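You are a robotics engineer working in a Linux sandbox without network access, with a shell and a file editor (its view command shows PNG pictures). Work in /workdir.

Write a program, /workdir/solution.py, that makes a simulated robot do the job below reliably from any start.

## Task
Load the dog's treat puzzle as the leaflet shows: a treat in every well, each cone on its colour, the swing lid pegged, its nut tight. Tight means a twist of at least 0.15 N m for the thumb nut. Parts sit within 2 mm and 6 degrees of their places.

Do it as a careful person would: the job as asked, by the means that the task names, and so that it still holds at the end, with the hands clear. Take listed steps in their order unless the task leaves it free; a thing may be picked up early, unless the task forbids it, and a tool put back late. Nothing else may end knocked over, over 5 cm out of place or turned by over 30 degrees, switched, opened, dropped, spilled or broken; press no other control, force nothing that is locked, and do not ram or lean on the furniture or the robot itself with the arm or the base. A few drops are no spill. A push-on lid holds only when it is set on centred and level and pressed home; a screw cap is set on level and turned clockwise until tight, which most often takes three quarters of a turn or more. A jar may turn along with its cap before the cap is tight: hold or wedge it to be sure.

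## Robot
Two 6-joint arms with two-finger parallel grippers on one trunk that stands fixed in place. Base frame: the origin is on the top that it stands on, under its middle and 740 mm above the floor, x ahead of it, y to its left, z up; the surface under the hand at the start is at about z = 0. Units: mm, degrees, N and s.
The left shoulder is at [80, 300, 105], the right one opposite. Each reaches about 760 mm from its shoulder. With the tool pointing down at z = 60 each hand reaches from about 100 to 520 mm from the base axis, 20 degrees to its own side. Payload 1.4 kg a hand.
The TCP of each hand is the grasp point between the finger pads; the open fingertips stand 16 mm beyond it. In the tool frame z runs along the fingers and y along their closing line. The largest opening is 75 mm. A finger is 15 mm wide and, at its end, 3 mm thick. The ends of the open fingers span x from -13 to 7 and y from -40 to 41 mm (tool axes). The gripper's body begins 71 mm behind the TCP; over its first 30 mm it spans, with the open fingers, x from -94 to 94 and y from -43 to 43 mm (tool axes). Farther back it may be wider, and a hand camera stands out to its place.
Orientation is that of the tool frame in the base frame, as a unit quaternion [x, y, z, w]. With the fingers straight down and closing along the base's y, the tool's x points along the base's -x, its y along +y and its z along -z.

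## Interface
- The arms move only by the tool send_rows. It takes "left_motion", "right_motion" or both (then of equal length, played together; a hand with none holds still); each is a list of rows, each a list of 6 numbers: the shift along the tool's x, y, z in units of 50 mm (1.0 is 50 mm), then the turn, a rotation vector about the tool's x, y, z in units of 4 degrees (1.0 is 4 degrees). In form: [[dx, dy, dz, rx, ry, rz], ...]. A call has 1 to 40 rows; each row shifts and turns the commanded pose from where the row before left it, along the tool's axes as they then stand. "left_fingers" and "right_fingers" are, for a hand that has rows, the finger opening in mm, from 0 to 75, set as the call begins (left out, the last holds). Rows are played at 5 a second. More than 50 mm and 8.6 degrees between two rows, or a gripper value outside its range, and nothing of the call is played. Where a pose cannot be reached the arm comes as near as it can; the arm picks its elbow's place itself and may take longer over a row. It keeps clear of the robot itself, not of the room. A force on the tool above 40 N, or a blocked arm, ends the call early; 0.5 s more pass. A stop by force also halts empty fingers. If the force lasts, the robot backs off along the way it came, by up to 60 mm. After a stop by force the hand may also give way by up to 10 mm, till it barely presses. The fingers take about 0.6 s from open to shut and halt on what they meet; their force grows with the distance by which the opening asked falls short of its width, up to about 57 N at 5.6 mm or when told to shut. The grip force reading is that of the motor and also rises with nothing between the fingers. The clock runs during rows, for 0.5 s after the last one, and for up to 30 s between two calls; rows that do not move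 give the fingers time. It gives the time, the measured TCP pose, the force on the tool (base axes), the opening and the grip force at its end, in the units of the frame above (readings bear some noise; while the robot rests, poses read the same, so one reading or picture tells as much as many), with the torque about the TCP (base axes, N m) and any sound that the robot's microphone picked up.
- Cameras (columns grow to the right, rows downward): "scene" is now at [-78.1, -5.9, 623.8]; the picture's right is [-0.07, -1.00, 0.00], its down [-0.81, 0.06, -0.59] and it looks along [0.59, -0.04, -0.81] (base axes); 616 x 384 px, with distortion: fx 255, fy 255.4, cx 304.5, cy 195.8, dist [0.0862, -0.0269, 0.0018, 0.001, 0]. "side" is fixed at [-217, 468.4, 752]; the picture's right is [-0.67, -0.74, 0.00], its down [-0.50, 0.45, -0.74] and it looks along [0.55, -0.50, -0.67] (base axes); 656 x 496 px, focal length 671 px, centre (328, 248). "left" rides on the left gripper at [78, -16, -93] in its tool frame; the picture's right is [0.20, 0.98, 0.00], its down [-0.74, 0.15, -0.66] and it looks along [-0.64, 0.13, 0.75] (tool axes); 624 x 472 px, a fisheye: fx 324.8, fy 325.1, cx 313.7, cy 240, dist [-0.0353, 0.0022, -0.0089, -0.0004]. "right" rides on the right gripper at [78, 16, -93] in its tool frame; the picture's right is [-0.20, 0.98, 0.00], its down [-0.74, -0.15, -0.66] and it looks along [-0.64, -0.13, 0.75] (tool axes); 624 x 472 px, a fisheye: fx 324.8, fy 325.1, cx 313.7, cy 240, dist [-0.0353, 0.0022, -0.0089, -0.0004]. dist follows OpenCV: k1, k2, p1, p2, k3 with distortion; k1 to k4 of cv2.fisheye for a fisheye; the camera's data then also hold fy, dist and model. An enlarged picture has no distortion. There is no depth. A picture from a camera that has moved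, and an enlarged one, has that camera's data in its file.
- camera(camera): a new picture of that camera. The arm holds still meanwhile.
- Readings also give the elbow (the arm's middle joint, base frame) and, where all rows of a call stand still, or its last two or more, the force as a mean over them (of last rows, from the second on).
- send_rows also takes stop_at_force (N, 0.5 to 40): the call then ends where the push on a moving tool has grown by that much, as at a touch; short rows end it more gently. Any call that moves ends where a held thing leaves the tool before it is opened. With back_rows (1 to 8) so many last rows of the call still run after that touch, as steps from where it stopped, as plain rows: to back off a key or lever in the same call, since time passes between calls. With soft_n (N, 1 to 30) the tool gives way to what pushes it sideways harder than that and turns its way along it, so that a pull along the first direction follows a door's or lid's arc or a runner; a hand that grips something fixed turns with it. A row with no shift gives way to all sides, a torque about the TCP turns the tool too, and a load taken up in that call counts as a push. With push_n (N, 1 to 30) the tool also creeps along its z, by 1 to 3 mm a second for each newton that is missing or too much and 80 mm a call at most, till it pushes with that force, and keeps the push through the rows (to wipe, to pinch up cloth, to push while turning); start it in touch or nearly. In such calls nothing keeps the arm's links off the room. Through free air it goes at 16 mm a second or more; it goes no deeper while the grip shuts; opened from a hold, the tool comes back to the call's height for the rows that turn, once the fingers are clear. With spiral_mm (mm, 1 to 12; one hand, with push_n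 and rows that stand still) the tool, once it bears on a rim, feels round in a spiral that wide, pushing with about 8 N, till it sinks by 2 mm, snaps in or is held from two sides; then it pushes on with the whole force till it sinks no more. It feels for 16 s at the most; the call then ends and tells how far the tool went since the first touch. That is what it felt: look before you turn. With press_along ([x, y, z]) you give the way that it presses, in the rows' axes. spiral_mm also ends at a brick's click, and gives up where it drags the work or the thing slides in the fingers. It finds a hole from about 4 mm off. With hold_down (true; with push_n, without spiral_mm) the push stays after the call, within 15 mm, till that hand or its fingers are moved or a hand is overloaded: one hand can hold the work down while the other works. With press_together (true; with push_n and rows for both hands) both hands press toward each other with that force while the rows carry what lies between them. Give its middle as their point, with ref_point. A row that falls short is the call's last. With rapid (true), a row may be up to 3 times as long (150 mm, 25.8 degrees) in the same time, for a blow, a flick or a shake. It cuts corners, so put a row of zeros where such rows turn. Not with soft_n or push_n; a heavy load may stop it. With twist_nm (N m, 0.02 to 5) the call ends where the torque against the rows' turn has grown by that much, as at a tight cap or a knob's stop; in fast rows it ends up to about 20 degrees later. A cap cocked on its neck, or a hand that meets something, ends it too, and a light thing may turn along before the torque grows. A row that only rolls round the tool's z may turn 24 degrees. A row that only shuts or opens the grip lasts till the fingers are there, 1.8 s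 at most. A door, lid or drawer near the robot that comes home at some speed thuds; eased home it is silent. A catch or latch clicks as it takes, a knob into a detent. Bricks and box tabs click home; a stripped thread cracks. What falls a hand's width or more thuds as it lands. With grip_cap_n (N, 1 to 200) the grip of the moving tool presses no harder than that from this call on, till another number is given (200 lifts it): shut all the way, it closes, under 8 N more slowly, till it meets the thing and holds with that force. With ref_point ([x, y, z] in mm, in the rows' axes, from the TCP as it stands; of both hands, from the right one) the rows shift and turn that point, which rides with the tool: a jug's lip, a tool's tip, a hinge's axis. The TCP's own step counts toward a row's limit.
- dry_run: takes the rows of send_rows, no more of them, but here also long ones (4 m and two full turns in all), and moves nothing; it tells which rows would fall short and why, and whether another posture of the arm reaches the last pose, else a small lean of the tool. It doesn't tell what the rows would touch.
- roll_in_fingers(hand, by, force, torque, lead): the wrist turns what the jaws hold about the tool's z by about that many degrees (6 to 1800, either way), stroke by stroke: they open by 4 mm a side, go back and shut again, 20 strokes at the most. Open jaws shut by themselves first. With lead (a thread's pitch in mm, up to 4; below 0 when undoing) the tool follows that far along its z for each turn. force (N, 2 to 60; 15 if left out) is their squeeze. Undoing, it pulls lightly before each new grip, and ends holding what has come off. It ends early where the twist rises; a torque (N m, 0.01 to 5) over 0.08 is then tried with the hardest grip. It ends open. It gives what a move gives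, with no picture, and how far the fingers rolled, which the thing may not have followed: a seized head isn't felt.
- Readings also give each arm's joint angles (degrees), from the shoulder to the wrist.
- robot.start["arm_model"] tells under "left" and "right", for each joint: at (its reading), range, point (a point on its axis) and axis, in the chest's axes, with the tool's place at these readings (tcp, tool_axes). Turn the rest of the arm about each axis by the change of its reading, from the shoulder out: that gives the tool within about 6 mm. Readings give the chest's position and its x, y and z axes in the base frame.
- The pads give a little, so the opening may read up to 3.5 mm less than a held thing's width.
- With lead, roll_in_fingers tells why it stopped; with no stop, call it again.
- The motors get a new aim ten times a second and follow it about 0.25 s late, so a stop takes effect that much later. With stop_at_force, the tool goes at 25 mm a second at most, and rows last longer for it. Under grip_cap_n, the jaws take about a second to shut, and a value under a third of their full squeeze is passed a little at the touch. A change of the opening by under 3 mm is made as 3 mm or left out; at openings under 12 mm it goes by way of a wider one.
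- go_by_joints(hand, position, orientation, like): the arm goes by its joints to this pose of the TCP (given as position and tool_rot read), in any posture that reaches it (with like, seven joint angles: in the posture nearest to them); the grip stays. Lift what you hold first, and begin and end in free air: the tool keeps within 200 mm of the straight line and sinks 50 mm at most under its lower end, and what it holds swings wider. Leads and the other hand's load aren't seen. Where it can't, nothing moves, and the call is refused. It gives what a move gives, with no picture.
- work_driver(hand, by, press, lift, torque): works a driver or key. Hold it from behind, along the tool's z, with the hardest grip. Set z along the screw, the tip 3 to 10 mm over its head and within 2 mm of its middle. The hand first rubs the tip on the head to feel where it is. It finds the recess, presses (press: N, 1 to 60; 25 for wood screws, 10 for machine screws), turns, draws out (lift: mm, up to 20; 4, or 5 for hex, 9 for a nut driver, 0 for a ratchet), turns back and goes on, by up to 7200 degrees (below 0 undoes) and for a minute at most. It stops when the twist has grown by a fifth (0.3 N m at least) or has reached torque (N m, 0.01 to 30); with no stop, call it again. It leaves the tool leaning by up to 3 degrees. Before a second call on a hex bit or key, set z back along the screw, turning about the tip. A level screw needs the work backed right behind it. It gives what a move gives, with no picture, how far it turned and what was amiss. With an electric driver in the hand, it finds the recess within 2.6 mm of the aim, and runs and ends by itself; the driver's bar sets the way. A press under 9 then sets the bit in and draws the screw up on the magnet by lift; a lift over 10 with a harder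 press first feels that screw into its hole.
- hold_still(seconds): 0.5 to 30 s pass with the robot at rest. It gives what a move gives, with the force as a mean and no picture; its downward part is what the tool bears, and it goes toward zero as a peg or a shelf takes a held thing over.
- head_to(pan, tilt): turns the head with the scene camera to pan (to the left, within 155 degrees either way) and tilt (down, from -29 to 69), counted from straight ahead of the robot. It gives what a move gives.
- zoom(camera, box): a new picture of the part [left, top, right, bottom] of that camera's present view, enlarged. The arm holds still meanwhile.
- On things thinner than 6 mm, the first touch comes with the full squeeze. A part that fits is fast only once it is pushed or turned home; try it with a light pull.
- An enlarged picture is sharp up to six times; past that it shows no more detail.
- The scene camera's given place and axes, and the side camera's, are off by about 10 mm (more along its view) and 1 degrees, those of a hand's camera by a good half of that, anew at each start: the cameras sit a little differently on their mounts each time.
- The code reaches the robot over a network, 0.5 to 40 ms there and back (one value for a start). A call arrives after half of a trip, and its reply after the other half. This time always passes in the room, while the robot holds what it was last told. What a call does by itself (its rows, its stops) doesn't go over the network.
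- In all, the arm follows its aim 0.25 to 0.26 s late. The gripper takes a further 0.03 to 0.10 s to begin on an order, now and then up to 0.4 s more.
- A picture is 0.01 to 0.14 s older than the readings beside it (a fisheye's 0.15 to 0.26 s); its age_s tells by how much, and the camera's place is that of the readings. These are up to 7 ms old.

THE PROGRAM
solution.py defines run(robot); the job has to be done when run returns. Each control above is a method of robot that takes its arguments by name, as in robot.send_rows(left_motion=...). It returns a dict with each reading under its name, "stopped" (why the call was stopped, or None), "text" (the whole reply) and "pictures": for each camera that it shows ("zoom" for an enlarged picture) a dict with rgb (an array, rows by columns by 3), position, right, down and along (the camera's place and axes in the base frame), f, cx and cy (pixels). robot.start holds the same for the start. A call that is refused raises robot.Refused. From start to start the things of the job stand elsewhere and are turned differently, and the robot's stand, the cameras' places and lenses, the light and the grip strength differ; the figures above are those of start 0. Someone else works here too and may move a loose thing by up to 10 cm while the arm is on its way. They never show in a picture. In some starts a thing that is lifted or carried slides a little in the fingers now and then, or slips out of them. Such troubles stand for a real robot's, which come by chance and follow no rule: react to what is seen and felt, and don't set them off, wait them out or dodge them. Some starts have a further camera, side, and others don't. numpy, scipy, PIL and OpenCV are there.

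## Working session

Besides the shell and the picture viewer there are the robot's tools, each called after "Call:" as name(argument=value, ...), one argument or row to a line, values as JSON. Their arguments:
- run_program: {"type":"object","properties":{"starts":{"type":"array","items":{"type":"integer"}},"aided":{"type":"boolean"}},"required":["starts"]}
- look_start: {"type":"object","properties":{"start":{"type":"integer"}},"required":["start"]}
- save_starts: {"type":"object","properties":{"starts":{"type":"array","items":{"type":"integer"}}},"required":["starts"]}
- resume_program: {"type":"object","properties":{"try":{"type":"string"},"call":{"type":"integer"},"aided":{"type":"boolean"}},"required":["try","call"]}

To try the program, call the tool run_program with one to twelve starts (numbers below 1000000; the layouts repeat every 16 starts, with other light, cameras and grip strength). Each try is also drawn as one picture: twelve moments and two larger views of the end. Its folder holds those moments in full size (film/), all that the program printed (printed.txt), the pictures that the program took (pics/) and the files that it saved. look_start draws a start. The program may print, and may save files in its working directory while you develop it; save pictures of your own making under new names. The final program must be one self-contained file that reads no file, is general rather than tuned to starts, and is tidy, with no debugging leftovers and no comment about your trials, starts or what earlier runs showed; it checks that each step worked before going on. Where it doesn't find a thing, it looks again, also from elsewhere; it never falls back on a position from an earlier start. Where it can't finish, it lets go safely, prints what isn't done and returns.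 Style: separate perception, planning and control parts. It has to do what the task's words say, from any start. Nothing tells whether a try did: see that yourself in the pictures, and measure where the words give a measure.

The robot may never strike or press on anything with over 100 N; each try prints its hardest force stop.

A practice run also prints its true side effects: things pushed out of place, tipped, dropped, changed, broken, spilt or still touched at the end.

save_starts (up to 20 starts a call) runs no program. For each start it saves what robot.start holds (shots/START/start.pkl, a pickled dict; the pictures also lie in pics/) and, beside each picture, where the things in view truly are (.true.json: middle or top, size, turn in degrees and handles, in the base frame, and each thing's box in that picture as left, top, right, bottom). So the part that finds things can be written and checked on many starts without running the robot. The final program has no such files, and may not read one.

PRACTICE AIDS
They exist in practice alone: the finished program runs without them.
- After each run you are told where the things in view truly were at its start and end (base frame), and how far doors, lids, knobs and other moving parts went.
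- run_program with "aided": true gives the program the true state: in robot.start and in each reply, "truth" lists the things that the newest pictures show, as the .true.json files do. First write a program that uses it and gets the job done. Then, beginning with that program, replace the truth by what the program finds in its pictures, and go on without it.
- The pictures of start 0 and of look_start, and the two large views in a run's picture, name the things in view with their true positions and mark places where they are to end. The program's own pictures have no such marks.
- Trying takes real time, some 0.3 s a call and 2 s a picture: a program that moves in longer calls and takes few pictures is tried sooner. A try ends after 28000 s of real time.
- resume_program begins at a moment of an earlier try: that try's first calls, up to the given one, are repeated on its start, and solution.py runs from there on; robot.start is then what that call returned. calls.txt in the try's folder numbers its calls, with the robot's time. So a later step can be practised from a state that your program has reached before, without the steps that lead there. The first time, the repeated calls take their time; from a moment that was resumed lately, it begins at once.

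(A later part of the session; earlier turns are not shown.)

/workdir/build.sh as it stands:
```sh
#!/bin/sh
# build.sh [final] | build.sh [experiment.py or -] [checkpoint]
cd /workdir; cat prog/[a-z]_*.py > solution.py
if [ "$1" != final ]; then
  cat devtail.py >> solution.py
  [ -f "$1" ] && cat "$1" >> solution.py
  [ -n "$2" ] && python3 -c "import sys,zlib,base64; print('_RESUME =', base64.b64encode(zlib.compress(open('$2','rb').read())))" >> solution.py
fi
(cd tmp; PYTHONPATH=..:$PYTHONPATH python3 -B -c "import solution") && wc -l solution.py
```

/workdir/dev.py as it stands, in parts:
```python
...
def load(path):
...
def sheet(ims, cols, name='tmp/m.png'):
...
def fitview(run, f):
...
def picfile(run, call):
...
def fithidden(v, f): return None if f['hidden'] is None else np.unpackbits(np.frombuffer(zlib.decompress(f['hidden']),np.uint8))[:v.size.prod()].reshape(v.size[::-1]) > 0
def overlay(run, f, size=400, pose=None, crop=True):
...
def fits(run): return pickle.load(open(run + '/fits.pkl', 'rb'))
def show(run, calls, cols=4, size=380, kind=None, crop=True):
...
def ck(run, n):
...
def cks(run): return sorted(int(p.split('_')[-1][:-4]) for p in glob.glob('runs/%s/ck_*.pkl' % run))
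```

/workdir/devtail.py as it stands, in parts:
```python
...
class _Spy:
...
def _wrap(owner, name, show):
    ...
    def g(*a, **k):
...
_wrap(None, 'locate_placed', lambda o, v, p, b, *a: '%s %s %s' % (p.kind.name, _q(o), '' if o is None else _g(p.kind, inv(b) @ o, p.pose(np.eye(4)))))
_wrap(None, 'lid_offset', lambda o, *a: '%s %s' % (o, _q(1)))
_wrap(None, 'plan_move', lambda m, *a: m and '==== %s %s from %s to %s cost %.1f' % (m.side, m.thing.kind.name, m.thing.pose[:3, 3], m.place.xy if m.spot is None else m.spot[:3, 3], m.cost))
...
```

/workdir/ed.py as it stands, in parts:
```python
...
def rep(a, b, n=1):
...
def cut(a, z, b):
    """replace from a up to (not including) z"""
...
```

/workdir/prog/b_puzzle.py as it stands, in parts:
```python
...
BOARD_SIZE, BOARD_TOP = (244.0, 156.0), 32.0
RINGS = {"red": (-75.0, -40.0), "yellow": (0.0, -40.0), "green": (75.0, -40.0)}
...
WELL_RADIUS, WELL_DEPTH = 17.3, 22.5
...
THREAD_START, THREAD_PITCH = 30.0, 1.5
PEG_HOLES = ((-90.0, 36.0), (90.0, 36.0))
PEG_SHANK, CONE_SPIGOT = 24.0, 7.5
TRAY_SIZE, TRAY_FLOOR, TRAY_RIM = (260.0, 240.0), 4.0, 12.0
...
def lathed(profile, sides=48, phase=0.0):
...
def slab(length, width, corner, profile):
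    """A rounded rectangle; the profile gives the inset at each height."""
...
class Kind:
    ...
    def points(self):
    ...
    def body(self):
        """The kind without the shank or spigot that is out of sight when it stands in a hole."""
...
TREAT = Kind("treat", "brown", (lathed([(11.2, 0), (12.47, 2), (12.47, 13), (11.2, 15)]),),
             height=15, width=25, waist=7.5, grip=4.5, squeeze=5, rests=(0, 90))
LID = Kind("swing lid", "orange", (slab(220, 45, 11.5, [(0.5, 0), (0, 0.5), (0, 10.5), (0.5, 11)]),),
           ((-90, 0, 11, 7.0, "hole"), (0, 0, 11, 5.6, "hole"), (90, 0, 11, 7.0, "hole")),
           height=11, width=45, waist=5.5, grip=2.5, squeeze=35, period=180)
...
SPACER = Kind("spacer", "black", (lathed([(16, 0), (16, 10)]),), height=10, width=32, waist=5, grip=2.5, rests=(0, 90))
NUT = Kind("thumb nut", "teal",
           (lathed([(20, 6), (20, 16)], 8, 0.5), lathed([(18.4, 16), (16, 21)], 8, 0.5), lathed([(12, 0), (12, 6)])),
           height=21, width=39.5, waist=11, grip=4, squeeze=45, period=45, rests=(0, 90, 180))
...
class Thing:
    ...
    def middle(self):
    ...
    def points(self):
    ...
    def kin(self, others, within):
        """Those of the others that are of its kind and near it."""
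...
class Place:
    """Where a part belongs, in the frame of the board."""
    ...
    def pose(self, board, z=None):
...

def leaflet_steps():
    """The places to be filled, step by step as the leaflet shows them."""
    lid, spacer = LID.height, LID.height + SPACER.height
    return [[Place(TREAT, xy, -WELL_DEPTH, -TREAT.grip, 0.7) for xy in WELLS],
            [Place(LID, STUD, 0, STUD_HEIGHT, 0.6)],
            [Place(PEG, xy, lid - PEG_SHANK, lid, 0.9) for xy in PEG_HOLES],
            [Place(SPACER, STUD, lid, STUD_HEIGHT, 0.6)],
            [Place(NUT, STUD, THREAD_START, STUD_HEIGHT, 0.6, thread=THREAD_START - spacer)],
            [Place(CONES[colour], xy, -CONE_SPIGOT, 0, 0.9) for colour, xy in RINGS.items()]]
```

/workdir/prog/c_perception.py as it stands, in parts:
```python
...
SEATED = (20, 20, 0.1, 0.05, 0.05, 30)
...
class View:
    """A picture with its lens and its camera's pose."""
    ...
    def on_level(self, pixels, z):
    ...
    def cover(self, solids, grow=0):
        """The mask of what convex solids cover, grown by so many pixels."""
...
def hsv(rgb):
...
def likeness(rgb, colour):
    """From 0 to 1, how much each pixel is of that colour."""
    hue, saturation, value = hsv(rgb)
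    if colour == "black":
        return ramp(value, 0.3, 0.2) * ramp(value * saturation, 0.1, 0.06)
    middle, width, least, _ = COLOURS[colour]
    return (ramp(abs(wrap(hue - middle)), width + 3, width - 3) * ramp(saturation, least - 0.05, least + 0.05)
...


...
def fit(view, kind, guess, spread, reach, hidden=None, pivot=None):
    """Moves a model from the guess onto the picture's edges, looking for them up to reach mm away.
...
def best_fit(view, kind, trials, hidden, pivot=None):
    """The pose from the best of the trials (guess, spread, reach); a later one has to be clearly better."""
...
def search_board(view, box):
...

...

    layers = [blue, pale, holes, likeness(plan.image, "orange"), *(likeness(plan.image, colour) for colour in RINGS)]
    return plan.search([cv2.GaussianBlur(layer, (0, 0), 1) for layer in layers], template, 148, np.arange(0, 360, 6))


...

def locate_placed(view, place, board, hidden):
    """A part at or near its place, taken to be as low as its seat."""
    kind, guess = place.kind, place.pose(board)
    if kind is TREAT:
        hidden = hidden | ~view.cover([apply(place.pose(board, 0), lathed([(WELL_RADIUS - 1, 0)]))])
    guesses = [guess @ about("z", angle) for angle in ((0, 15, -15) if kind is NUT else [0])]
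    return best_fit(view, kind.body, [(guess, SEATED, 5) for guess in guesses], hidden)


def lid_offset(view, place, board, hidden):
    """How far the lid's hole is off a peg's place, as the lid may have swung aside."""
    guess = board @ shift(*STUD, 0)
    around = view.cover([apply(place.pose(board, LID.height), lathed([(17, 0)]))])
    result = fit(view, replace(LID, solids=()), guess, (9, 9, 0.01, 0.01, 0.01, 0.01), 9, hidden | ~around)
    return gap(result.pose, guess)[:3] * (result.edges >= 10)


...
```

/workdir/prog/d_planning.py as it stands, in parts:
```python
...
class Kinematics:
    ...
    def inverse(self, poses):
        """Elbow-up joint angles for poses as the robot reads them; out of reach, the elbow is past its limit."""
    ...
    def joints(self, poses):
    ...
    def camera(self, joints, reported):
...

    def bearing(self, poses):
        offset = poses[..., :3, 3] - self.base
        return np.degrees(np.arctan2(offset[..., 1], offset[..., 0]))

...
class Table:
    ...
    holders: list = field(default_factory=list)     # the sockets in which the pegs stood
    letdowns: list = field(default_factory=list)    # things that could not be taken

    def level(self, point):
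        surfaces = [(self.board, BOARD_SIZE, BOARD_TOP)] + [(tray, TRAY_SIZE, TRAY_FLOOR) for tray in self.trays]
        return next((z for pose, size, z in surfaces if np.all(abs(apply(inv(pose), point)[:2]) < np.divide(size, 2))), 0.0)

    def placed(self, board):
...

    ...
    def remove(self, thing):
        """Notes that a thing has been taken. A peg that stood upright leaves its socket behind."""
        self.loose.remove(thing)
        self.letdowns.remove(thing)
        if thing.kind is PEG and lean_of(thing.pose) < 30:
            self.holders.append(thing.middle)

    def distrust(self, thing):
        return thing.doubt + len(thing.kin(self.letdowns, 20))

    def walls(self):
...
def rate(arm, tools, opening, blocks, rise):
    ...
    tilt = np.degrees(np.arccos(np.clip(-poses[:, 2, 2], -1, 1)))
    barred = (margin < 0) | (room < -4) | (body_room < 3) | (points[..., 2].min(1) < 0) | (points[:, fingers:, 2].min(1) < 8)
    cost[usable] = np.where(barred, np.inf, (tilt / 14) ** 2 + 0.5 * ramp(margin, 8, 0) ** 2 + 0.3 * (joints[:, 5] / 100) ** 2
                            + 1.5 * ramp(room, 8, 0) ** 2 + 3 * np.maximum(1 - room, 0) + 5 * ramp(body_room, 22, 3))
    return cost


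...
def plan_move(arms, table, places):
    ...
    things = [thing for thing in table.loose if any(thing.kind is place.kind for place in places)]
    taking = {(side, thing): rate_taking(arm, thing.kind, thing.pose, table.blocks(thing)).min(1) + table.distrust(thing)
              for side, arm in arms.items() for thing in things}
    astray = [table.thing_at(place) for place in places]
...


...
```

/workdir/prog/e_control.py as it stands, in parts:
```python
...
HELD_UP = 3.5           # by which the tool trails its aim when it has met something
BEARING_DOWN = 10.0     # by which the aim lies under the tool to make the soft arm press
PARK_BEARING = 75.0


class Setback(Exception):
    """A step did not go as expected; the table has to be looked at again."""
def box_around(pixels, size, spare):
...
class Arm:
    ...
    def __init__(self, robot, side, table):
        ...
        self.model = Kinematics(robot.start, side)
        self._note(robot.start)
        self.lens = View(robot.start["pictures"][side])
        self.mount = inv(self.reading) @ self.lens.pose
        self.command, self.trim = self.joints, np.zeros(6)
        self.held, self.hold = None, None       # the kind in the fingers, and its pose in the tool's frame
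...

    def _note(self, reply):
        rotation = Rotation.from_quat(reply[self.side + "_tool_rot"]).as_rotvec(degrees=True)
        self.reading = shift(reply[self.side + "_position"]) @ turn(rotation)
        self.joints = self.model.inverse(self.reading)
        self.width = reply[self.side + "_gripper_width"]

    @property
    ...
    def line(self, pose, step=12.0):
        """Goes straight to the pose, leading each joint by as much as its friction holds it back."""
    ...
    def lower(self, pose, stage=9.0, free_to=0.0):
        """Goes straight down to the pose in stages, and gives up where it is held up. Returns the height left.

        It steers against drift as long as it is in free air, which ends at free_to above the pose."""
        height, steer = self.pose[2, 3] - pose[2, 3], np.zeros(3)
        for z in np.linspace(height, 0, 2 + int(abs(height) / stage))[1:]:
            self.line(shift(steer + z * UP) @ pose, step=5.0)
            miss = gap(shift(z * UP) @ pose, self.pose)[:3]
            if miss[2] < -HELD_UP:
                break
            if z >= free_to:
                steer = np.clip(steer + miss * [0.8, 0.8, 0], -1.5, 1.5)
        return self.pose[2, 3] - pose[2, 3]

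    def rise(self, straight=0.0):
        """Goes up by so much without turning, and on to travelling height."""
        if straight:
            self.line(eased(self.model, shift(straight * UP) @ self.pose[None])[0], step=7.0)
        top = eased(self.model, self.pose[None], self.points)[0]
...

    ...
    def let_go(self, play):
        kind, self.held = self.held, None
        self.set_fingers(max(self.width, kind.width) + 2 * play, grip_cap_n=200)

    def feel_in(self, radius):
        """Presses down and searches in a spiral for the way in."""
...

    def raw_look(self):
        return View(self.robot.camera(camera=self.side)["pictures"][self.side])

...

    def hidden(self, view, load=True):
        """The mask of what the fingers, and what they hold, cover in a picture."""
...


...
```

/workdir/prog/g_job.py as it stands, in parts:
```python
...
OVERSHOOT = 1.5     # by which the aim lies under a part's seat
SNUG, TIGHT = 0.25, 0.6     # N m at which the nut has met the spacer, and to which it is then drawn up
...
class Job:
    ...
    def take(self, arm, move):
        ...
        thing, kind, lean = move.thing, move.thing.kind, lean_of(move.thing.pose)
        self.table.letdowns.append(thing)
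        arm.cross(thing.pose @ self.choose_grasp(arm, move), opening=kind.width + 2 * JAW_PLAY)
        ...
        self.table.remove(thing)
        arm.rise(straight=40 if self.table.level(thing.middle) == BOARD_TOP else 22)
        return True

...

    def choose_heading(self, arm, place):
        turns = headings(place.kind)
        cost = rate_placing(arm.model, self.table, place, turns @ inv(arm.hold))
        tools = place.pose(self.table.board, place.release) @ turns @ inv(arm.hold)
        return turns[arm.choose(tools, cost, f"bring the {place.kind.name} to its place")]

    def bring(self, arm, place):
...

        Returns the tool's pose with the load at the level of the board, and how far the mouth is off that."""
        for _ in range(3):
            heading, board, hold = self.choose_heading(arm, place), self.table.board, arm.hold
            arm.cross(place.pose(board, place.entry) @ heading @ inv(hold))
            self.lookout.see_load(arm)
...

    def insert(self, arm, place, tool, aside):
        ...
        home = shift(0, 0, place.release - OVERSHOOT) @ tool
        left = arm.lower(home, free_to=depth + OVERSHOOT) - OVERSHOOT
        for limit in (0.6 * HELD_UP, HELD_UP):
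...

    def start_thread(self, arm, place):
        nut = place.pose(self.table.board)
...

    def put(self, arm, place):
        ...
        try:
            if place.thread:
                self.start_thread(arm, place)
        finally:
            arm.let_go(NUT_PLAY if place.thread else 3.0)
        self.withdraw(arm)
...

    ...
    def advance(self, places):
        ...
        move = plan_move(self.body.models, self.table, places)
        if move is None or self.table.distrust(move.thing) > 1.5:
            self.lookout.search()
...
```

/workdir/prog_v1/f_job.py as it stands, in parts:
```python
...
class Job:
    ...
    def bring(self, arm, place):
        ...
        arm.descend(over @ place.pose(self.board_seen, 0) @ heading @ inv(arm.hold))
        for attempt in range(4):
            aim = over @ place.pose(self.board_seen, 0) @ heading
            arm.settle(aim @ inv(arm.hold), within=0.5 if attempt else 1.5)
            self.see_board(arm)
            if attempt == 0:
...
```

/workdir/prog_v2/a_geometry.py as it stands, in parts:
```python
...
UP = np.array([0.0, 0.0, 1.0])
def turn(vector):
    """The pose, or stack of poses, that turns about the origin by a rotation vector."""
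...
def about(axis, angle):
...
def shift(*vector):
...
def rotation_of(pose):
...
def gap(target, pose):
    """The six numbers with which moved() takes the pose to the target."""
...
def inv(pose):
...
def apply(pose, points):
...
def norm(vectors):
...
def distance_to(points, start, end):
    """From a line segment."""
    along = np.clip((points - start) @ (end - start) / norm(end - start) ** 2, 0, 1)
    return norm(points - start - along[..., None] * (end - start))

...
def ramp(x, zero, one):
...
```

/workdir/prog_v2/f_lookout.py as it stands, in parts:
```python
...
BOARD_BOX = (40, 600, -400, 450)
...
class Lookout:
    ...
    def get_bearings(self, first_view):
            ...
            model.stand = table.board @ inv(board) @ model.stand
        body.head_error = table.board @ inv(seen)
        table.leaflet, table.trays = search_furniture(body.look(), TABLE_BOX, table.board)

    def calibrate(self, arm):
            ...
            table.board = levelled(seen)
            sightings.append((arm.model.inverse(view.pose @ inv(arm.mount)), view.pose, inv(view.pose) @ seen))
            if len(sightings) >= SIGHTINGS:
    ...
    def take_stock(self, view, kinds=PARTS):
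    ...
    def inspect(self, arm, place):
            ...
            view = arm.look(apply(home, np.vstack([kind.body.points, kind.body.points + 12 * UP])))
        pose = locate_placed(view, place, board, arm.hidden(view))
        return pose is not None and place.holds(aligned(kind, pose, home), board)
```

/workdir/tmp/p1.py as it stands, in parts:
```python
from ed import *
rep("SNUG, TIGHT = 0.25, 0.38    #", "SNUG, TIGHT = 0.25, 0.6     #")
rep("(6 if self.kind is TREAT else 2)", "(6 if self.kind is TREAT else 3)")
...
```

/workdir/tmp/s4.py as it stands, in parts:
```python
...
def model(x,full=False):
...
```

```bash
cd /workdir && export PYTHONPATH=.:$PYTHONPATH; python3 tmp/ins.py 028 110 thumb_nut,spacer; python3 tmp/ins.py 028 130 swing_lid,peg,cone; grep -h "first touch" runs/028_start*/trace.txt | sed 's/^[^|]*|//' | sed 's/[-0-9.]\+/N/g' | cut -c1-260 | sort | uniq -c
cat > tmp/t30.py <<'E'
exec(open('dev.py').read())
for p in sorted(glob.glob('shots/*/start.pkl'))[:16]:
    s=pickle.load(open(p,'rb')); o=[]
    for side in('left','right'):
        r=shift(s[side+'_position'])@turn(Rotation.from_quat(s[side+'_tool_rot']).as_rotvec(degrees=True)); m=inv(r)@View(s['pictures'][side]).pose
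        o.append(np.r_[m[:3,3],rotation_of(m)])
    print(*o)
E
python3 tmp/t30.py
```

```text
start16  spacer: 7.1 S[0.2,-0.8,-6.7] 0.4 |  thumb nut: 1.6 False 0.25 at 20/20 | Tright 230 deg tilt 0 True 0.25 at 1/46 True 0.60 at 7/46 |
start17  spacer: 22.9 S[-0.2,0.6,0.0] 20.6 S[-0.6,0.0,-0.2] 20.4 17.8 S[-0.2,0.1,0.3] 15.7 S[-0.3,-0.2,0.0] 15.5 19.4 S[0.5,-0.
start18  spacer: 7.3 S[-1.0,-0.6,-5.4] 1.4 |  thumb nut: 1.6 False 0.25 at 16/16 | Tright 230 deg tilt 0 True 0.25 at 4/46 True 0.60 at 12/46 |
start19  spacer: 22.8 S[-0.7,2.4,-15.4] 6.8 S[-0.2,0.2,0.0] 5.3 16.4 S[-0.2,-0.1,0.5] 14.9 S[-0.4,0.1,-0.5] 15.0 16.5 S[-0.2,0.  thumb nut: 4.9 S[-0.2,0.0,0.4] 3.1 False 0.25 at 2/2 |
start20  spacer: 2.4 |  thumb nut: 1.5 False 0.25 at 16/16 | Tleft 230 deg tilt 0 True 0.25 at 5/46 True 0.60 at 8/46 |
start21  spacer: 7.1 S[0.2,0.1,-5.7] 1.5 |  thumb nut: 1.4 False 0.25 at 24/24 | Tright 230 deg tilt 0 True 0.25 at 44/46 True 0.25 at 0/46 True 0.60 at 4/46 |
start22  spacer: 1.2 |
start23  spacer: 7.3 S[-1.1,-0.6,-6.3] 1.1 |
start24
start25
start26  spacer: 7.7 S[0.0,0.2,-0.2] 5.9 S[-0.7,-0.3,-6.0] 1.5 |  thumb nut: 4.3 S[-1.3,-0.2,-5.5] -2.9 False 0.25 at 1/1 | Tright 220 deg tilt 5 True 0.25 at 38/44 True 0.60 at 41/44 |
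start28
start16  swing lid: 1.5 |  peg: 1.6 | 2.0 |  cone: 1.4 | 0.9 0.6 | 1.0 1.0 |
start17  swing lid: 34.3 S[0.1,0.6,0.2] 32.7 S[-0.3,0.2,0.0] 32.9 34.4 S[0.0,0.0,0.3] 32.9 S[0.3,0.3,0.0] 33.2 34.5 S[-0.3,0.1,0.4] 33.2 S[0.0,0.2,-0.  peg: 1.4 | 2.4 |
start18  swing lid: 33.7 S[-0.6,-2.5,-16.0] 17.3 S[0.6,0.1,-17.3] 0.5 |  peg: 2.1 | 2.4 |  cone: 1.4 | 1.7 | 1.6 1.7 |
start19  swing lid: 0.9 34.7 S[-0.8,-0.8,0.1] 32.7 S[-0.6,0.2,-0.2] 32.5 35.5 S[0.1,-0.2,0.3] 33.1 S[-0.7,0.1,-0.2] 33.1 35.4 S[-0.2,-0.3,0.3] 33.2 S[  peg: 1.6 1.9 | 1.7 |
start20  swing lid: 17.8 S[-1.0,-1.0,-17.3] 0.8 |  peg: 1.6 | 2.5 |  cone: 2.3 | 1.1 | 1.5 |
start21  swing lid: 17.4 S[0.2,-0.5,-17.1] 1.1 |  peg: 2.0 1.5 | 1.5 |  cone: 1.0 | 0.8 | 6.6 S[-0.1,0.0,-0.4] 5.6 S[0.2,0.6,0.0] 5.5 1.4 |
start22  swing lid: 1.0 |  peg: 1.6 | 1.7 |
start23  swing lid: 1.3 |  peg: 1.8 | 2.5 |
start24
start25
start26  swing lid: 1.5 |  peg: 1.5 | 27.4 S[0.2,0.2,-0.4] 23.8 S[-0.3,-0.1,0.0] 23.6 8.1 27.1 S[0.0,0.0,-0.4] 23.8 S[-0.5,0.1,0.0] 23.6 4.5 -3.9 1.8 |  cone: 1.0 | 0.6 | 1.0 |
start28
     32  left joints allow a turn about the tool's z of: [N, N] the left tool went since the first touch: [N, N, N]
      4  left joints allow a turn about the tool's z of: [N, N] the left tool went since the first touch: [N, N, N] stopped in row N (left hand): it sank and bears again, or is held from two sides; the commanded pose is now the measured one
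      6  right joints allow a turn about the tool's z of: [N, N] the right tool went since the first touch: [N, N, N]
      9  right joints allow a turn about the tool's z of: [N, N] the right tool went since the first touch: [N, N, N] stopped in row N (right hand): it sank and bears again, or is held from two sides; the commanded pose is now the measured one
[ 76.97 -15.95 -93.3  -34.41 -28.    74.77] [ 77.44  16.76 -93.53 -29.51 -36.17  96.85]
[ 78.39 -15.97 -93.46 -34.44 -28.13  74.59] [ 78.17  15.77 -93.57 -29.52 -36.28  96.77]
[ 76.66 -16.86 -93.52 -34.38 -28.02  74.63] [ 76.62  16.62 -93.47 -29.49 -36.31  96.77]
[ 78.16 -16.75 -93.21 -34.31 -27.95  74.71] [ 77.56  15.12 -93.28 -29.47 -36.36  96.66]
[ 78.59 -16.12 -93.33 -34.35 -27.98  74.72] [ 76.86  15.06 -92.05 -29.45 -36.24  96.76]
[ 77.71 -15.12 -93.2  -34.38 -27.99  74.73] [ 78.12  16.67 -93.25 -29.5  -36.29  96.87]
[ 76.7  -15.88 -93.32 -34.46 -28.03  74.68] [ 76.54  16.67 -93.35 -29.52 -36.3   96.81]
[ 78.49 -16.57 -93.55 -34.33 -27.87  74.76] [ 77.82  15.35 -93.24 -29.37 -36.3   96.81]
[ 77.81 -15.45 -93.65 -34.45 -27.95  74.71] [ 78.3   16.36 -93.22 -29.47 -36.3   96.92]
[ 76.8  -15.72 -93.37 -34.39 -28.08  74.63] [ 77.37  16.72 -93.42 -29.53 -36.36  96.82]
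[ 76.8  -15.57 -93.64 -34.39 -27.91  74.66] [ 77.63  16.97 -93.36 -29.57 -36.19  96.78]
[ 77.89 -15.16 -93.22 -34.38 -28.08  74.77] [ 78.32  16.47 -93.49 -29.56 -36.35  96.98]
[ 76.14 -16.32 -93.63 -34.24 -27.8   74.67] [ 76.85  16.82 -93.34 -29.38 -36.21  96.72]
[ 76.62 -15.86 -93.44 -34.46 -28.01  74.75] [ 76.85  17.13 -93.17 -29.51 -36.3   96.85]
[ 78.93 -16.05 -92.79 -34.48 -27.86  74.74] [ 78.14  16.17 -93.4  -29.54 -36.25  96.78]
[ 76.99 -14.95 -93.21 -34.48 -27.97  74.68] [ 77.52  16.67 -93.17 -29.52 -36.32  96.82]
```

```bash
cd /workdir && rm -rf prog_v3 && cp -r prog prog_v3 && cat > tmp/edit1.py <<'E'
from ed import *
# 1 reading bias
rep('''PARK_BEARING = 75.0
''', '''PARK_BEARING = 75.0
CAMERA_PLACE = np.array([77.6, -16.1, -93.3])   # in the frame of the left tool
''')
rep('''        self._note(robot.start)
        self.lens = View(robot.start["pictures"][side])
        self.mount = inv(self.reading) @ self.lens.pose
''', '''        self.bias = np.zeros(3)                 # to be added to the tool's position as it is read
        self._note(robot.start)
        self.lens = View(robot.start["pictures"][side])
        self.mount = inv(self.reading) @ self.lens.pose
        self.mount[:3, 3] = CAMERA_PLACE * [1, np.sign(self.model.base[1]), 1]
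        self._refine(self.lens, 1.0)
''')
rep('''        self.reading = shift(reply[self.side + "_position"]) @ turn(rotation)
        self.joints = self.model.inverse(self.reading)
        self.width = reply[self.side + "_gripper_width"]
''', '''        self.reading = shift(reply[self.side + "_position"] + self.bias) @ turn(rotation)
        self.joints = self.model.inverse(self.reading)
        self.width = reply[self.side + "_gripper_width"]

    def _refine(self, view, gain):
        """Corrects the reading of the tool by the place of its camera, which is read more truly."""
        error = view.eye - (self.reading @ self.mount)[:3, 3]
        self.bias, self.reading = self.bias + gain * error, shift(error) @ self.reading
        self.joints = self.model.inverse(self.reading)
''')
cut('''    def raw_look(self):''', '''    def hidden(self''', '''    def raw_look(self, points=None):
        """A picture with its pose as the robot reads it; enlarged, if points are given that it is to show."""
        if points is None:
            view = View(self.robot.camera(camera=self.side)["pictures"][self.side])
        else:
            pixels = self.lens.pixels(apply(self.lens.pose @ inv(self.pose @ self.mount @ self.model.camera_slip), points))
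            view = View(self.robot.zoom(camera=self.side, box=box_around(pixels, self.lens.size, 25))["pictures"]["zoom"])
        self._refine(view, 0.25)
        return view

    def look(self, points=None):
        """The same with its true pose."""
        view = self.raw_look(points)
        view.pose = self.model.camera(self.joints, view.pose)
        return view

''')
rep('sightings.append((arm.model.inverse(view.pose @ inv(arm.mount)), view.pose,', 'sightings.append((arm.joints, view.pose,')
# 2
rep('''        body.head_error = table.board @ inv(seen)
''', '''        table.feet = [apply(model.stand, model.base) for model in body.models.values()]
        body.head_error = table.board @ inv(seen)
''')
# 3
rep('''    barred = (margin < 0) | (room < -4) | (body_room < 3) | (points[..., 2].min(1) < 0) | (points[:, fingers:, 2].min(1) < 8)
    cost[usable] = np.where(barred, np.inf, (tilt / 14) ** 2 + 0.5 * ramp(margin, 8, 0) ** 2 + 0.3 * (joints[:, 5] / 100) ** 2
                            + 1.5 * ramp(room, 8, 0) ** 2 + 3 * np.maximum(1 - room, 0) + 5 * ramp(body_room, 22, 3))
''', '''    barred = (margin < 0) | (room < -4) | (body_room < 3) | (points[..., 2].min(1) < 0) | (points[:, fingers:, 2].min(1) < 8)
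    cost[usable] = np.where(barred, np.inf, (tilt / 14) ** 2 + 0.5 * ramp(margin, 8, 0) ** 2 + 0.3 * (joints[:, 5] / 100) ** 2
                            + 1.5 * ramp(room, 8, 0) ** 2 + 3 * np.maximum(1 - room, 0) + 5 * ramp(body_room, 22, 3)
                            + 25 * arm.trespass(poses[0, :3, 3]))
''')
rep('''    def bearing(self, poses):
''', '''    def trespass(self, point):
        """From 0 to 1, how much the other arm or the head's mast is in the way to a point."""
        point = point * [1, 1, 0]
        return max(ramp(norm(point - self.base * [1, -1, 1]), 190, 110), ramp(distance_to(0 * UP, self.base, point), 90, 70))

    def bearing(self, poses):
''')
rep('''    letdowns: list = field(default_factory=list)    # things that could not be taken
''', '''    letdowns: list = field(default_factory=list)    # (side, thing) where that arm could not take the thing
''')
rep('''        self.letdowns.remove(thing)
''', '''        self.letdowns = [(side, other) for side, other in self.letdowns if other is not thing]
''')
rep('''    def distrust(self, thing):
        return thing.doubt + len(thing.kin(self.letdowns, 20))
''', '''    def distrust(self, side, thing):
        return 3 * thing.doubt + sum(4 if who == side else 2 for who, other in self.letdowns if thing.kin([other], 20))
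''')
rep('.min(1) + table.distrust(thing)\n', '.min(1) + table.distrust(side, thing)\n')
rep('self.table.letdowns.append(thing)', 'self.table.letdowns.append((arm.side, thing))')
rep('self.table.distrust(move.thing) > 1.5', 'self.table.distrust(move.side, move.thing) > 4.5')
# 4
cut('''        height, steer = self.pose[2, 3] - pose[2, 3], np.zeros(3)''', '''    def rise(''', '''        height, steer = self.pose[2, 3] - pose[2, 3], np.zeros(3)
        for z in np.linspace(height, 0, 2 + int(abs(height) / stage))[1:]:
            self.line(shift(steer + z * UP) @ pose, step=5.0)
            miss = gap(self.pose, pose)[:3]
            if miss[2] > z + HELD_UP:
                steer[2] -= 3.0
                self.line(shift(steer + z * UP) @ pose, step=5.0)
                if self.pose[2, 3] - pose[2, 3] > miss[2] - 1.4:
                    return miss[2]
            if z >= free_to:
                steer[:2] = np.clip(steer[:2] - 0.8 * miss[:2], -1.5, 1.5)
        return self.pose[2, 3] - pose[2, 3]

''')
rep('''        It steers against drift as long as it is in free air, which ends at free_to above the pose."""''',
    '''        A further push tells that from friction. It steers against drift in free air, which ends at free_to above the pose."""''')
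# 5
cut('''        left = arm.lower(home, free_to=depth + OVERSHOOT) - OVERSHOOT''', '''    def start_thread''', '''        left, limit = arm.lower(home, free_to=depth + OVERSHOOT) - OVERSHOOT, min(depth / 2, 0.6 * HELD_UP)
        for radius in SPIRALS:
            if left > limit:
                arm.feel_in(radius)
                left = arm.lower(shift(*gap(arm.pose, home)[:2], 0) @ home, free_to=np.inf) - OVERSHOOT
                limit = min(depth / 2 - FLEX, HELD_UP)
        if left > limit or norm(gap(arm.pose, home)[:2]) > max(SPIRALS) + 1:
            raise Setback(f"the {place.kind.name} does not go into its place")

''')
rep('''SNUG, TIGHT''', '''FLEX = 1.2          # by which a hand that presses reads lower than it is
SPIRALS = (4, 5, 6)     # radii within which a part feels for its way in, one after the other
SNUG, TIGHT''')
# 6
rep('''        tools = place.pose(self.table.board, place.release) @ turns @ inv(arm.hold)
''', '''        if place.thread:
            cost = cost + sum(weight * np.isinf(np.roll(cost, steps)) for steps, weight in ((1, 4), (2, 1)))
        tools = place.pose(self.table.board, place.release) @ turns @ inv(arm.hold)
''')
rep('''    def choose_heading(self, arm, place):
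''', '''    def choose_heading(self, arm, place):
        """How the load is to be turned at its place. The nut needs room to turn on from there."""
''')
# 8
rep('''        for _ in range(3):
            rough = search_board(self.body.look(), BOARD_BOX)
''', '''        for attempt in range(4):
            view = self.body.look()
            rough = search_board(view, BOARD_BOX) if attempt % 2 else self.table.board
''')
rep('''    layers = [blue, pale, holes, likeness(plan.image, "orange"), *(likeness(plan.image, colour) for colour in RINGS)]
''', '''    amid_blue = cv2.dilate(cv2.blur(blue, (3, 3)), np.ones((21, 21)))
    layers = [blue, pale, holes, *(amid_blue * likeness(plan.image, colour) for colour in ("orange", *RINGS))]
''')
# 9
rep('''        surfaces = [(self.board, BOARD_SIZE, BOARD_TOP)] + [(tray, TRAY_SIZE, TRAY_FLOOR) for tray in self.trays]
''', '''        surfaces = [(thing.pose, LID_SIZE, BOARD_TOP + LID.height) for thing in self.placed(self.board) if thing.kind is LID]
        surfaces += [(self.board, BOARD_SIZE, BOARD_TOP), *((tray, TRAY_SIZE, TRAY_FLOOR) for tray in self.trays)]
''')
rep('LID = Kind("swing lid", "orange", (slab(220, 45, 11.5,', 'LID = Kind("swing lid", "orange", (slab(*LID_SIZE, 11.5,')
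rep('''PEG_HOLES = (''', '''LID_SIZE = (220.0, 45.0)
PEG_HOLES = (''')
rep('self.table.level(thing.middle) == BOARD_TOP', 'self.table.level(thing.middle) >= BOARD_TOP')
E
PYTHONPATH=.:$PYTHONPATH python3 tmp/edit1.py; grep -n "def holds" -A5 prog/b_puzzle.py; cat tmp/t26.py
```

```text
134:    def holds(self, pose, board):
135-        """Whether a part seen at this pose is home. A treat has room to lie anywhere in its well."""
136-        miss = gap(pose, self.pose(board))
137-        return norm(miss[:2]) < (6 if self.kind is TREAT else 3) and (self.kind is not LID or abs(miss[5]) < 5)
138-
139-
exec(open('dev.py').read())
import re
for run in sorted(glob.glob('runs/%s_start*'%sys.argv[1])):
    F=fits(run); out=[]; tr=open(run+'/trace.txt').read().split('\n')
    for i,l in enumerate(tr):
        if 'locate_placed treat' in l:
            c=int(l[1:].split()[0]); pl=[f for f in F if f['call']==c and f['kind']=='treat'][0]
            g=[x for x in tr[:i] if 'grip width' in x][-1]; tilt=g.split('tilt ')[1].split()[0]
            H=[f for f in F if f['kind']=='treat' and f['pivot'] is not None and f['call']<c]
            if not H: continue
            h=[f for f in H if f['call']==H[-1]['call']][0]; b=[f for f in F if f['kind']=='board' and f['call']==h['call']+1]
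            if not b: continue
            b=b[-1]['pose']; m=apply(inv(b),apply(h['pose'],[0,0,7.5])); w=min(WELLS,key=lambda w:norm(m[:2]-w))
            R=h['pivot'][:3,:3]; before=b[:3,:3]@np.r_[m[:2]-w,0]@R; after=(pl['pose'][:3,3]-pl['guess'][:3,3])@R
            out.append('%s%.1f|t%s(%+.1f,%+.1f>%+.1f,%+.1f)'%('N' if 'NONE' in l else '',norm(after),tilt,*before[:2],*after[:2]))
    print(run[-7:],' '.join(out))
```

```bash
cd /workdir && cat > tmp/edit2.py <<'E'
from ed import *
rep('''    along = np.clip((points - start) @ (end - start) / norm(end - start) ** 2, 0, 1)
''', '''    along = np.clip(np.sum((points - start) * (end - start), -1) / norm(end - start) ** 2, 0, 1)
''')
cut('    def trespass(', '    def bearing(', '''    def trespass(self, points):
        """From 0 to 1, how much the other arm or the head's mast is in the way to each point."""
        flat = points * [1, 1, 0]
        return np.maximum(ramp(norm(flat - self.base * [1, -1, 1]), 190, 110), ramp(distance_to(0 * UP, self.base, flat), 90, 70))

''')
rep('arm.trespass(poses[0, :3, 3])', 'arm.trespass(poses[:, :3, 3])')
E
export PYTHONPATH=.:$PYTHONPATH; python3 tmp/edit2.py
cat > tmp/t31.py <<'E'
exec(open('dev.py').read())
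ims=[]
for run in sorted(glob.glob('runs/%s_start*'%sys.argv[1])):
    F=fits(run); out=[]; tr=open(run+'/trace.txt').read().split('\n')
    for i,l in enumerate(tr):
        if 'locate_placed treat' in l:
            c=int(l[1:].split()[0]); pl=[f for f in F if f['call']==c and f['kind']=='treat'][0]
            v=fitview(run,pl); hid=fithidden(v,pl); g=pl['guess']
            br=likeness(cv2.GaussianBlur(v.image,(0,0),1),'brown')
            mouth=v.cover([apply(g,lathed([(WELL_RADIUS,22.5)]))])
            r=[fit(v,TREAT,g@shift(*d),SEATED,3,hid) for d in [(0,0,0),*lathed([(3.5,0)],6)]]
            b=max(r,key=lambda f:f.merit)
            out.append('%.2f/%.2f q%.2f>%.2f'%(br[~hid].mean(), (~hid).sum()/mouth.sum(), pl['share'], b.share))
            if pl['share']<.8 or br[~hid].mean()<.4: ims.append(overlay(run,pl,300,b.pose))
    print(run[-7:],' '.join(out))
sheet(ims[:20],5)
E
python3 tmp/t31.py 028
```

```text
start16 0.52/0.89 q0.79>0.80 0.53/0.89 q0.82>0.88 0.52/0.89 q0.91>0.92 0.53/0.89 q0.77>0.78 0.51/0.89 q0.80>0.80
start17 0.52/0.89 q0.85>0.88 0.55/0.89 q0.84>0.88 0.55/0.89 q0.90>0.91 0.52/0.89 q0.91>0.91 0.49/0.89 q0.74>0.76
start18 0.48/0.89 q0.91>0.93 0.50/0.89 q0.88>0.89 0.48/0.89 q0.88>0.88 0.49/0.89 q0.85>0.87 0.49/0.89 q0.87>0.88
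start19 0.54/0.89 q0.79>0.78 0.55/0.89 q0.78>0.77 0.54/0.89 q0.87>0.90 0.55/0.89 q0.90>0.87 0.52/0.89 q0.74>0.80
start20 0.52/0.89 q0.85>0.84 0.50/0.89 q0.86>0.87 0.53/0.89 q0.90>0.91 0.52/0.89 q0.93>0.93 0.51/0.89 q0.92>0.93
start21 0.54/0.89 q0.77>0.84 0.54/0.89 q0.84>0.83 0.50/0.89 q0.88>0.90 0.55/0.89 q0.86>0.87 0.50/0.89 q0.97>0.95
start22 0.53/0.89 q0.93>0.93 0.46/0.89 q0.88>0.88 0.47/0.89 q0.96>0.96 0.54/0.89 q0.89>0.89 0.54/0.89 q0.90>0.92
start23 0.52/0.89 q0.90>0.92 0.50/0.89 q0.88>0.91 0.51/0.89 q0.86>0.87 0.51/0.89 q0.83>0.83 0.52/0.89 q0.93>0.91
start24 0.48/0.89 q0.85>0.87 0.54/0.89 q0.81>0.82 0.52/0.89 q0.85>0.91 0.49/0.89 q0.83>0.86
start25 0.53/0.89 q0.84>0.85 0.55/0.89 q0.89>0.91 0.50/0.89 q0.85>0.85 0.52/0.89 q0.76>0.86
start26 0.54/0.89 q0.80>0.79 0.51/0.89 q0.83>0.84 0.55/0.89 q0.86>0.87 0.46/0.89 q0.87>0.92 0.53/0.89 q0.90>0.90
start28 0.49/0.89 q0.84>0.85 0.41/0.89 q0.40>0.44 0.73/0.89 q0.30>0.40 0.73/0.89 q0.26>0.41 0.49/0.89 q0.80>0.80
```

View /workdir/tmp/m.png

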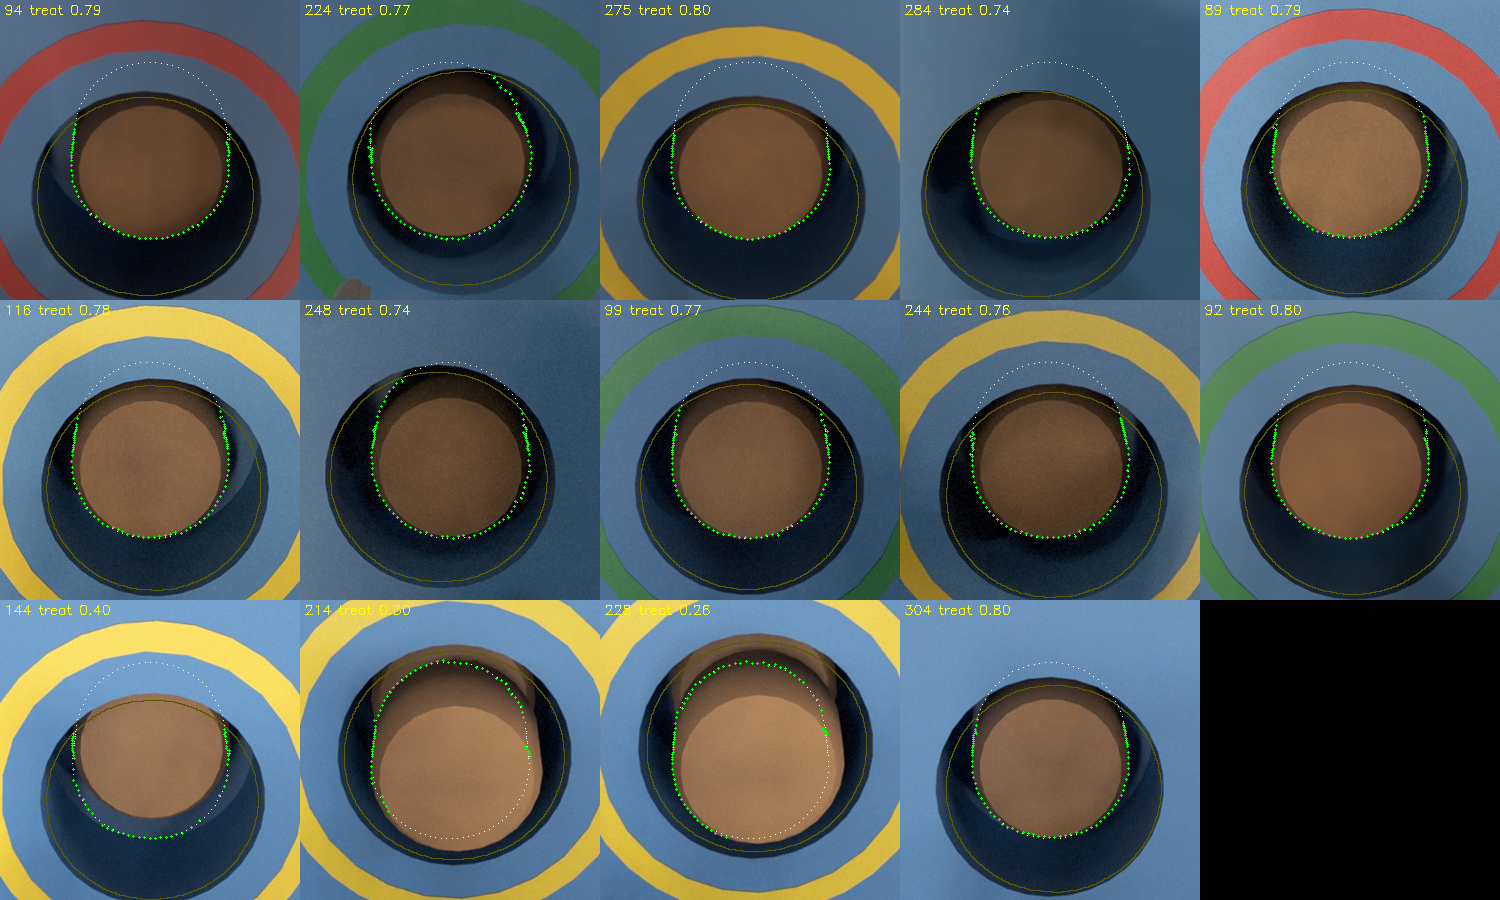

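```bash
cd /workdir && cat > tmp/edit3.py <<'E'
from ed import *
cut('def locate_placed(', 'def lid_offset(', '''def locate_placed(view, place, board, hidden):
    """A part at or near its place, taken to be as low as its seat."""
    guesses = [place.pose(board) @ about("z", angle) for angle in ((0, 15, -15) if place.kind is NUT else [0])]
    return best_fit(view, place.kind.body, [(guess, SEATED, 5) for guess in guesses], hidden)


def treat_agreement(view, place, board, hidden):
    """From 0 to 1, how well the brown in and around a well matches a treat that lies flat anywhere on its floor."""
    mouth, around = (view.cover([apply(place.pose(board, 0), lathed([(radius, 0)]))]) & ~hidden for radius in (WELL_RADIUS, 22))
    brown = around & (likeness(cv2.GaussianBlur(view.image, (0, 0), 1), TREAT.colour) > 0.5)
    spots = [0 * UP, *lathed([(2, 0)], 6), *lathed([(4.2, 0)], 12)]
    shapes = (mouth & view.cover([apply(place.pose(board) @ shift(spot), TREAT.points)]) for spot in spots)
    return max((shape & brown).sum() / ((shape | brown).sum() + 1) for shape in shapes)


''')
rep('''        pose = locate_placed(view, place, board, arm.hidden(view))
''', '''        if kind is TREAT:
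            return treat_agreement(view, place, board, arm.hidden(view)) > 0.7
        pose = locate_placed(view, place, board, arm.hidden(view))
''')
cut('''        """Whether a part seen at this pose is home.''', '''

def leaflet_steps''', '''        """Whether a part seen at this pose is home."""
        miss = gap(pose, self.pose(board))
        return norm(miss[:2]) < 3 and (self.kind is not LID or abs(miss[5]) < 5)
''')
rep('''_wrap(None, 'lid_offset',''', '''_wrap(None, 'treat_agreement', lambda o, *a: '%.2f' % o)
_wrap(None, 'lid_offset',''')
E
export PYTHONPATH=.:$PYTHONPATH; python3 tmp/edit3.py
cat > tmp/t31.py <<'E'
exec(open('dev.py').read())
for run in sorted(glob.glob('runs/%s_start*'%sys.argv[1])):
    F=fits(run); out=[]; tr=open(run+'/trace.txt').read().split('\n')
    for i,l in enumerate(tr):
        if 'locate_placed treat' in l:
            c=int(l[1:].split()[0]); pl=[f for f in F if f['call']==c and f['kind']=='treat'][0]
            v=fitview(run,pl); g=pl['guess']
            out.append('%.2f'%treat_agreement(v,Place(TREAT,(0,0),-22.5,0,0),g@shift(0,0,22.5),np.zeros(v.image.shape[:2],bool)))
    print(run[-7:],' '.join(out))
E
python3 tmp/t31.py 028
cat > tmp/t32.py <<'E'
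exec(open('dev.py').read())
# spacer detection in survey tiles with two black thresholds
lk=likeness
for run in sorted(glob.glob('runs/028_start*')):
    r=run[5:]; job=ck(r,cks(r)[0]); n=cks(r)[0]
    calls=[int(l.split()[0]) for l in open(run+'/calls.txt') if l.split()[-1]=='zoom' and int(l.split()[0])<=n][-6:]
    line=''
    for hi,lo in((.3,.2),(.36,.26)):
        def likeness(rgb,c):
            if c!='black': return lk(rgb,c)
            h,s,v=hsv(rgb); return ramp(v,hi,lo)*ramp(v*s,.1,.06)
        T=job.table; T.loose=[]
        for c in calls:
            v=load(picfile(run,c)); v.pose=job.body.head_error@v.pose
            Lookout(job.body,T).take_stock(v,[SPACER])
        line+=' || '+' '.join('(%.0f,%.0f|%.1f)'%(*t.middle[:2],t.doubt) for t in T.loose)
    print(r[-7:],line)
E
python3 tmp/t32.py
```

```text
start16 0.88 0.88 0.85 0.85 0.91
start17 0.95 0.92 0.92 0.91 0.85
start18 0.85 0.85 0.77 0.90 0.83
start19 0.92 0.91 0.92 0.90 0.83
start20 0.87 0.90 0.92 0.90 0.83
start21 0.90 0.91 0.85 0.88 0.88
start22 0.93 0.75 0.78 0.93 0.92
start23 0.93 0.91 0.94 0.83 0.89
start24 0.88 0.87 0.86 0.78
start25 0.91 0.90 0.94 0.91
start26 0.92 0.93 0.92 0.96 0.93
start28 0.81 0.86 0.74 0.73 0.81
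start16  || (252,530|3.7) (331,-282|0.0) || (251,530|3.2) (331,-282|0.0)
start17  || (352,-127|0.0) || (39,370|2.5) (352,-127|0.0)
start18  || (325,-233|0.0) || (325,-233|0.0)
start19  || (26,371|2.1) (334,-106|0.0) || (334,-106|0.0)
start20  || (331,-233|0.0) || (331,-233|0.0)
start21  || (333,-269|0.0) || (332,-269|0.0)
start22  || (115,568|3.7) (348,-276|0.0) || (348,-276|0.0)
start23  || (318,-228|0.0) || (318,-228|0.0)
start24  || (291,-273|0.0) || (291,-273|0.0)
start25  || (281,-274|0.0) || (281,-274|0.0) (231,-428|4.2)
start26  || (356,-129|0.0) || (356,-129|0.0)
start28  || (343,-23|0.1) || (343,-23|0.0)
```

```bash
cd /workdir && cat > tmp/edit4.py <<'E'
from ed import *
cut('def treat_agreement(', 'def lid_offset(', '''def well_is_filled(view, place, board):
    """Whether there is as much brown in a well as one treat on its floor shows, and none over its rim."""
    mouth, rim, around = (view.cover([apply(place.pose(board, 0), lathed([(WELL_RADIUS + more, 0)]))]) for more in (0, 1.5, 5))
    brown = likeness(cv2.GaussianBlur(view.image, (0, 0), 1), TREAT.colour)
    return 0.25 < brown[mouth].mean() < 0.61 and brown[around & ~rim].mean() < 0.05


''')
rep('return treat_agreement(view, place, board, arm.hidden(view)) > 0.7', 'return well_is_filled(view, place, board)')
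rep('''_wrap(None, 'treat_agreement', lambda o, *a: '%.2f' % o)''', '''def _well(o, v, p, b):
    m, r, a = (v.cover([apply(p.pose(b, 0), lathed([(WELL_RADIUS + more, 0)]))]) for more in (0, 1.5, 5)); br = likeness(cv2.GaussianBlur(v.image, (0, 0), 1), 'brown')
    c = np.argwhere(m & (br > .5))[:, ::-1]
    return '%.2f %.3f off %s' % (br[m].mean(), br[a & ~r].mean(), len(c) and (v.on_level(c.mean(0), BOARD_TOP - 8.5) - p.pose(b)[:3, 3])[:2])
_wrap(None, 'well_is_filled', _well)''')
rep('ramp(value, 0.3, 0.2) * ramp(value * saturation', 'ramp(value, 0.36, 0.26) * ramp(value * saturation')
rep('''2 * play, grip_cap_n=200)''', '''2 * play)''')
E
export PYTHONPATH=.:$PYTHONPATH; python3 tmp/edit4.py
cat > tmp/t31.py <<'E'
exec(open('dev.py').read())
for run in sorted(glob.glob('runs/%s_start*'%sys.argv[1])):
    F=fits(run); out=[]; tr=open(run+'/trace.txt').read().split('\n')
    for i,l in enumerate(tr):
        if 'locate_placed treat' in l:
            c=int(l[1:].split()[0]); pl=[f for f in F if f['call']==c and f['kind']=='treat'][0]
            v=fitview(run,pl); g=pl['guess']@shift(0,0,22.5)
            m, r, a = (v.cover([apply(g, lathed([(WELL_RADIUS + more, 0)]))]) for more in (0, 1.5, 5)); br = likeness(cv2.GaussianBlur(v.image, (0, 0), 1), 'brown')
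            out.append('%.2f/%.3f'%(br[m].mean(), br[a & ~r].mean()))
    print(run[-7:],' '.join(out))
E
python3 tmp/t31.py 028; ./build.sh
```

```text
start16 0.47/0.000 0.47/0.000 0.47/0.000 0.47/0.000 0.47/0.000
start17 0.48/0.000 0.50/0.000 0.50/0.000 0.47/0.000 0.44/0.000
start18 0.43/0.000 0.46/0.000 0.42/0.000 0.44/0.000 0.43/0.000
start19 0.50/0.000 0.50/0.000 0.50/0.000 0.49/0.000 0.46/0.000
start20 0.47/0.000 0.45/0.000 0.48/0.000 0.47/0.000 0.45/0.000
start21 0.49/0.000 0.49/0.000 0.45/0.000 0.49/0.000 0.46/0.000
start22 0.48/0.000 0.41/0.000 0.42/0.000 0.49/0.000 0.50/0.000
start23 0.48/0.000 0.46/0.000 0.47/0.000 0.46/0.000 0.47/0.000
start24 0.44/0.000 0.48/0.000 0.47/0.000 0.43/0.000
start25 0.48/0.000 0.49/0.000 0.47/0.000 0.48/0.000
start26 0.50/0.000 0.48/0.000 0.50/0.000 0.44/0.000 0.49/0.000
start28 0.44/0.000 0.39/0.000 0.66/0.000 0.67/0.000 0.44/0.000
1951 solution.py
```

```bash
cd /workdir && sed -i 's/< 0.61 and brown/< 0.58 and brown/' prog/c_perception.py && ./build.sh
```

```text
1951 solution.py
```

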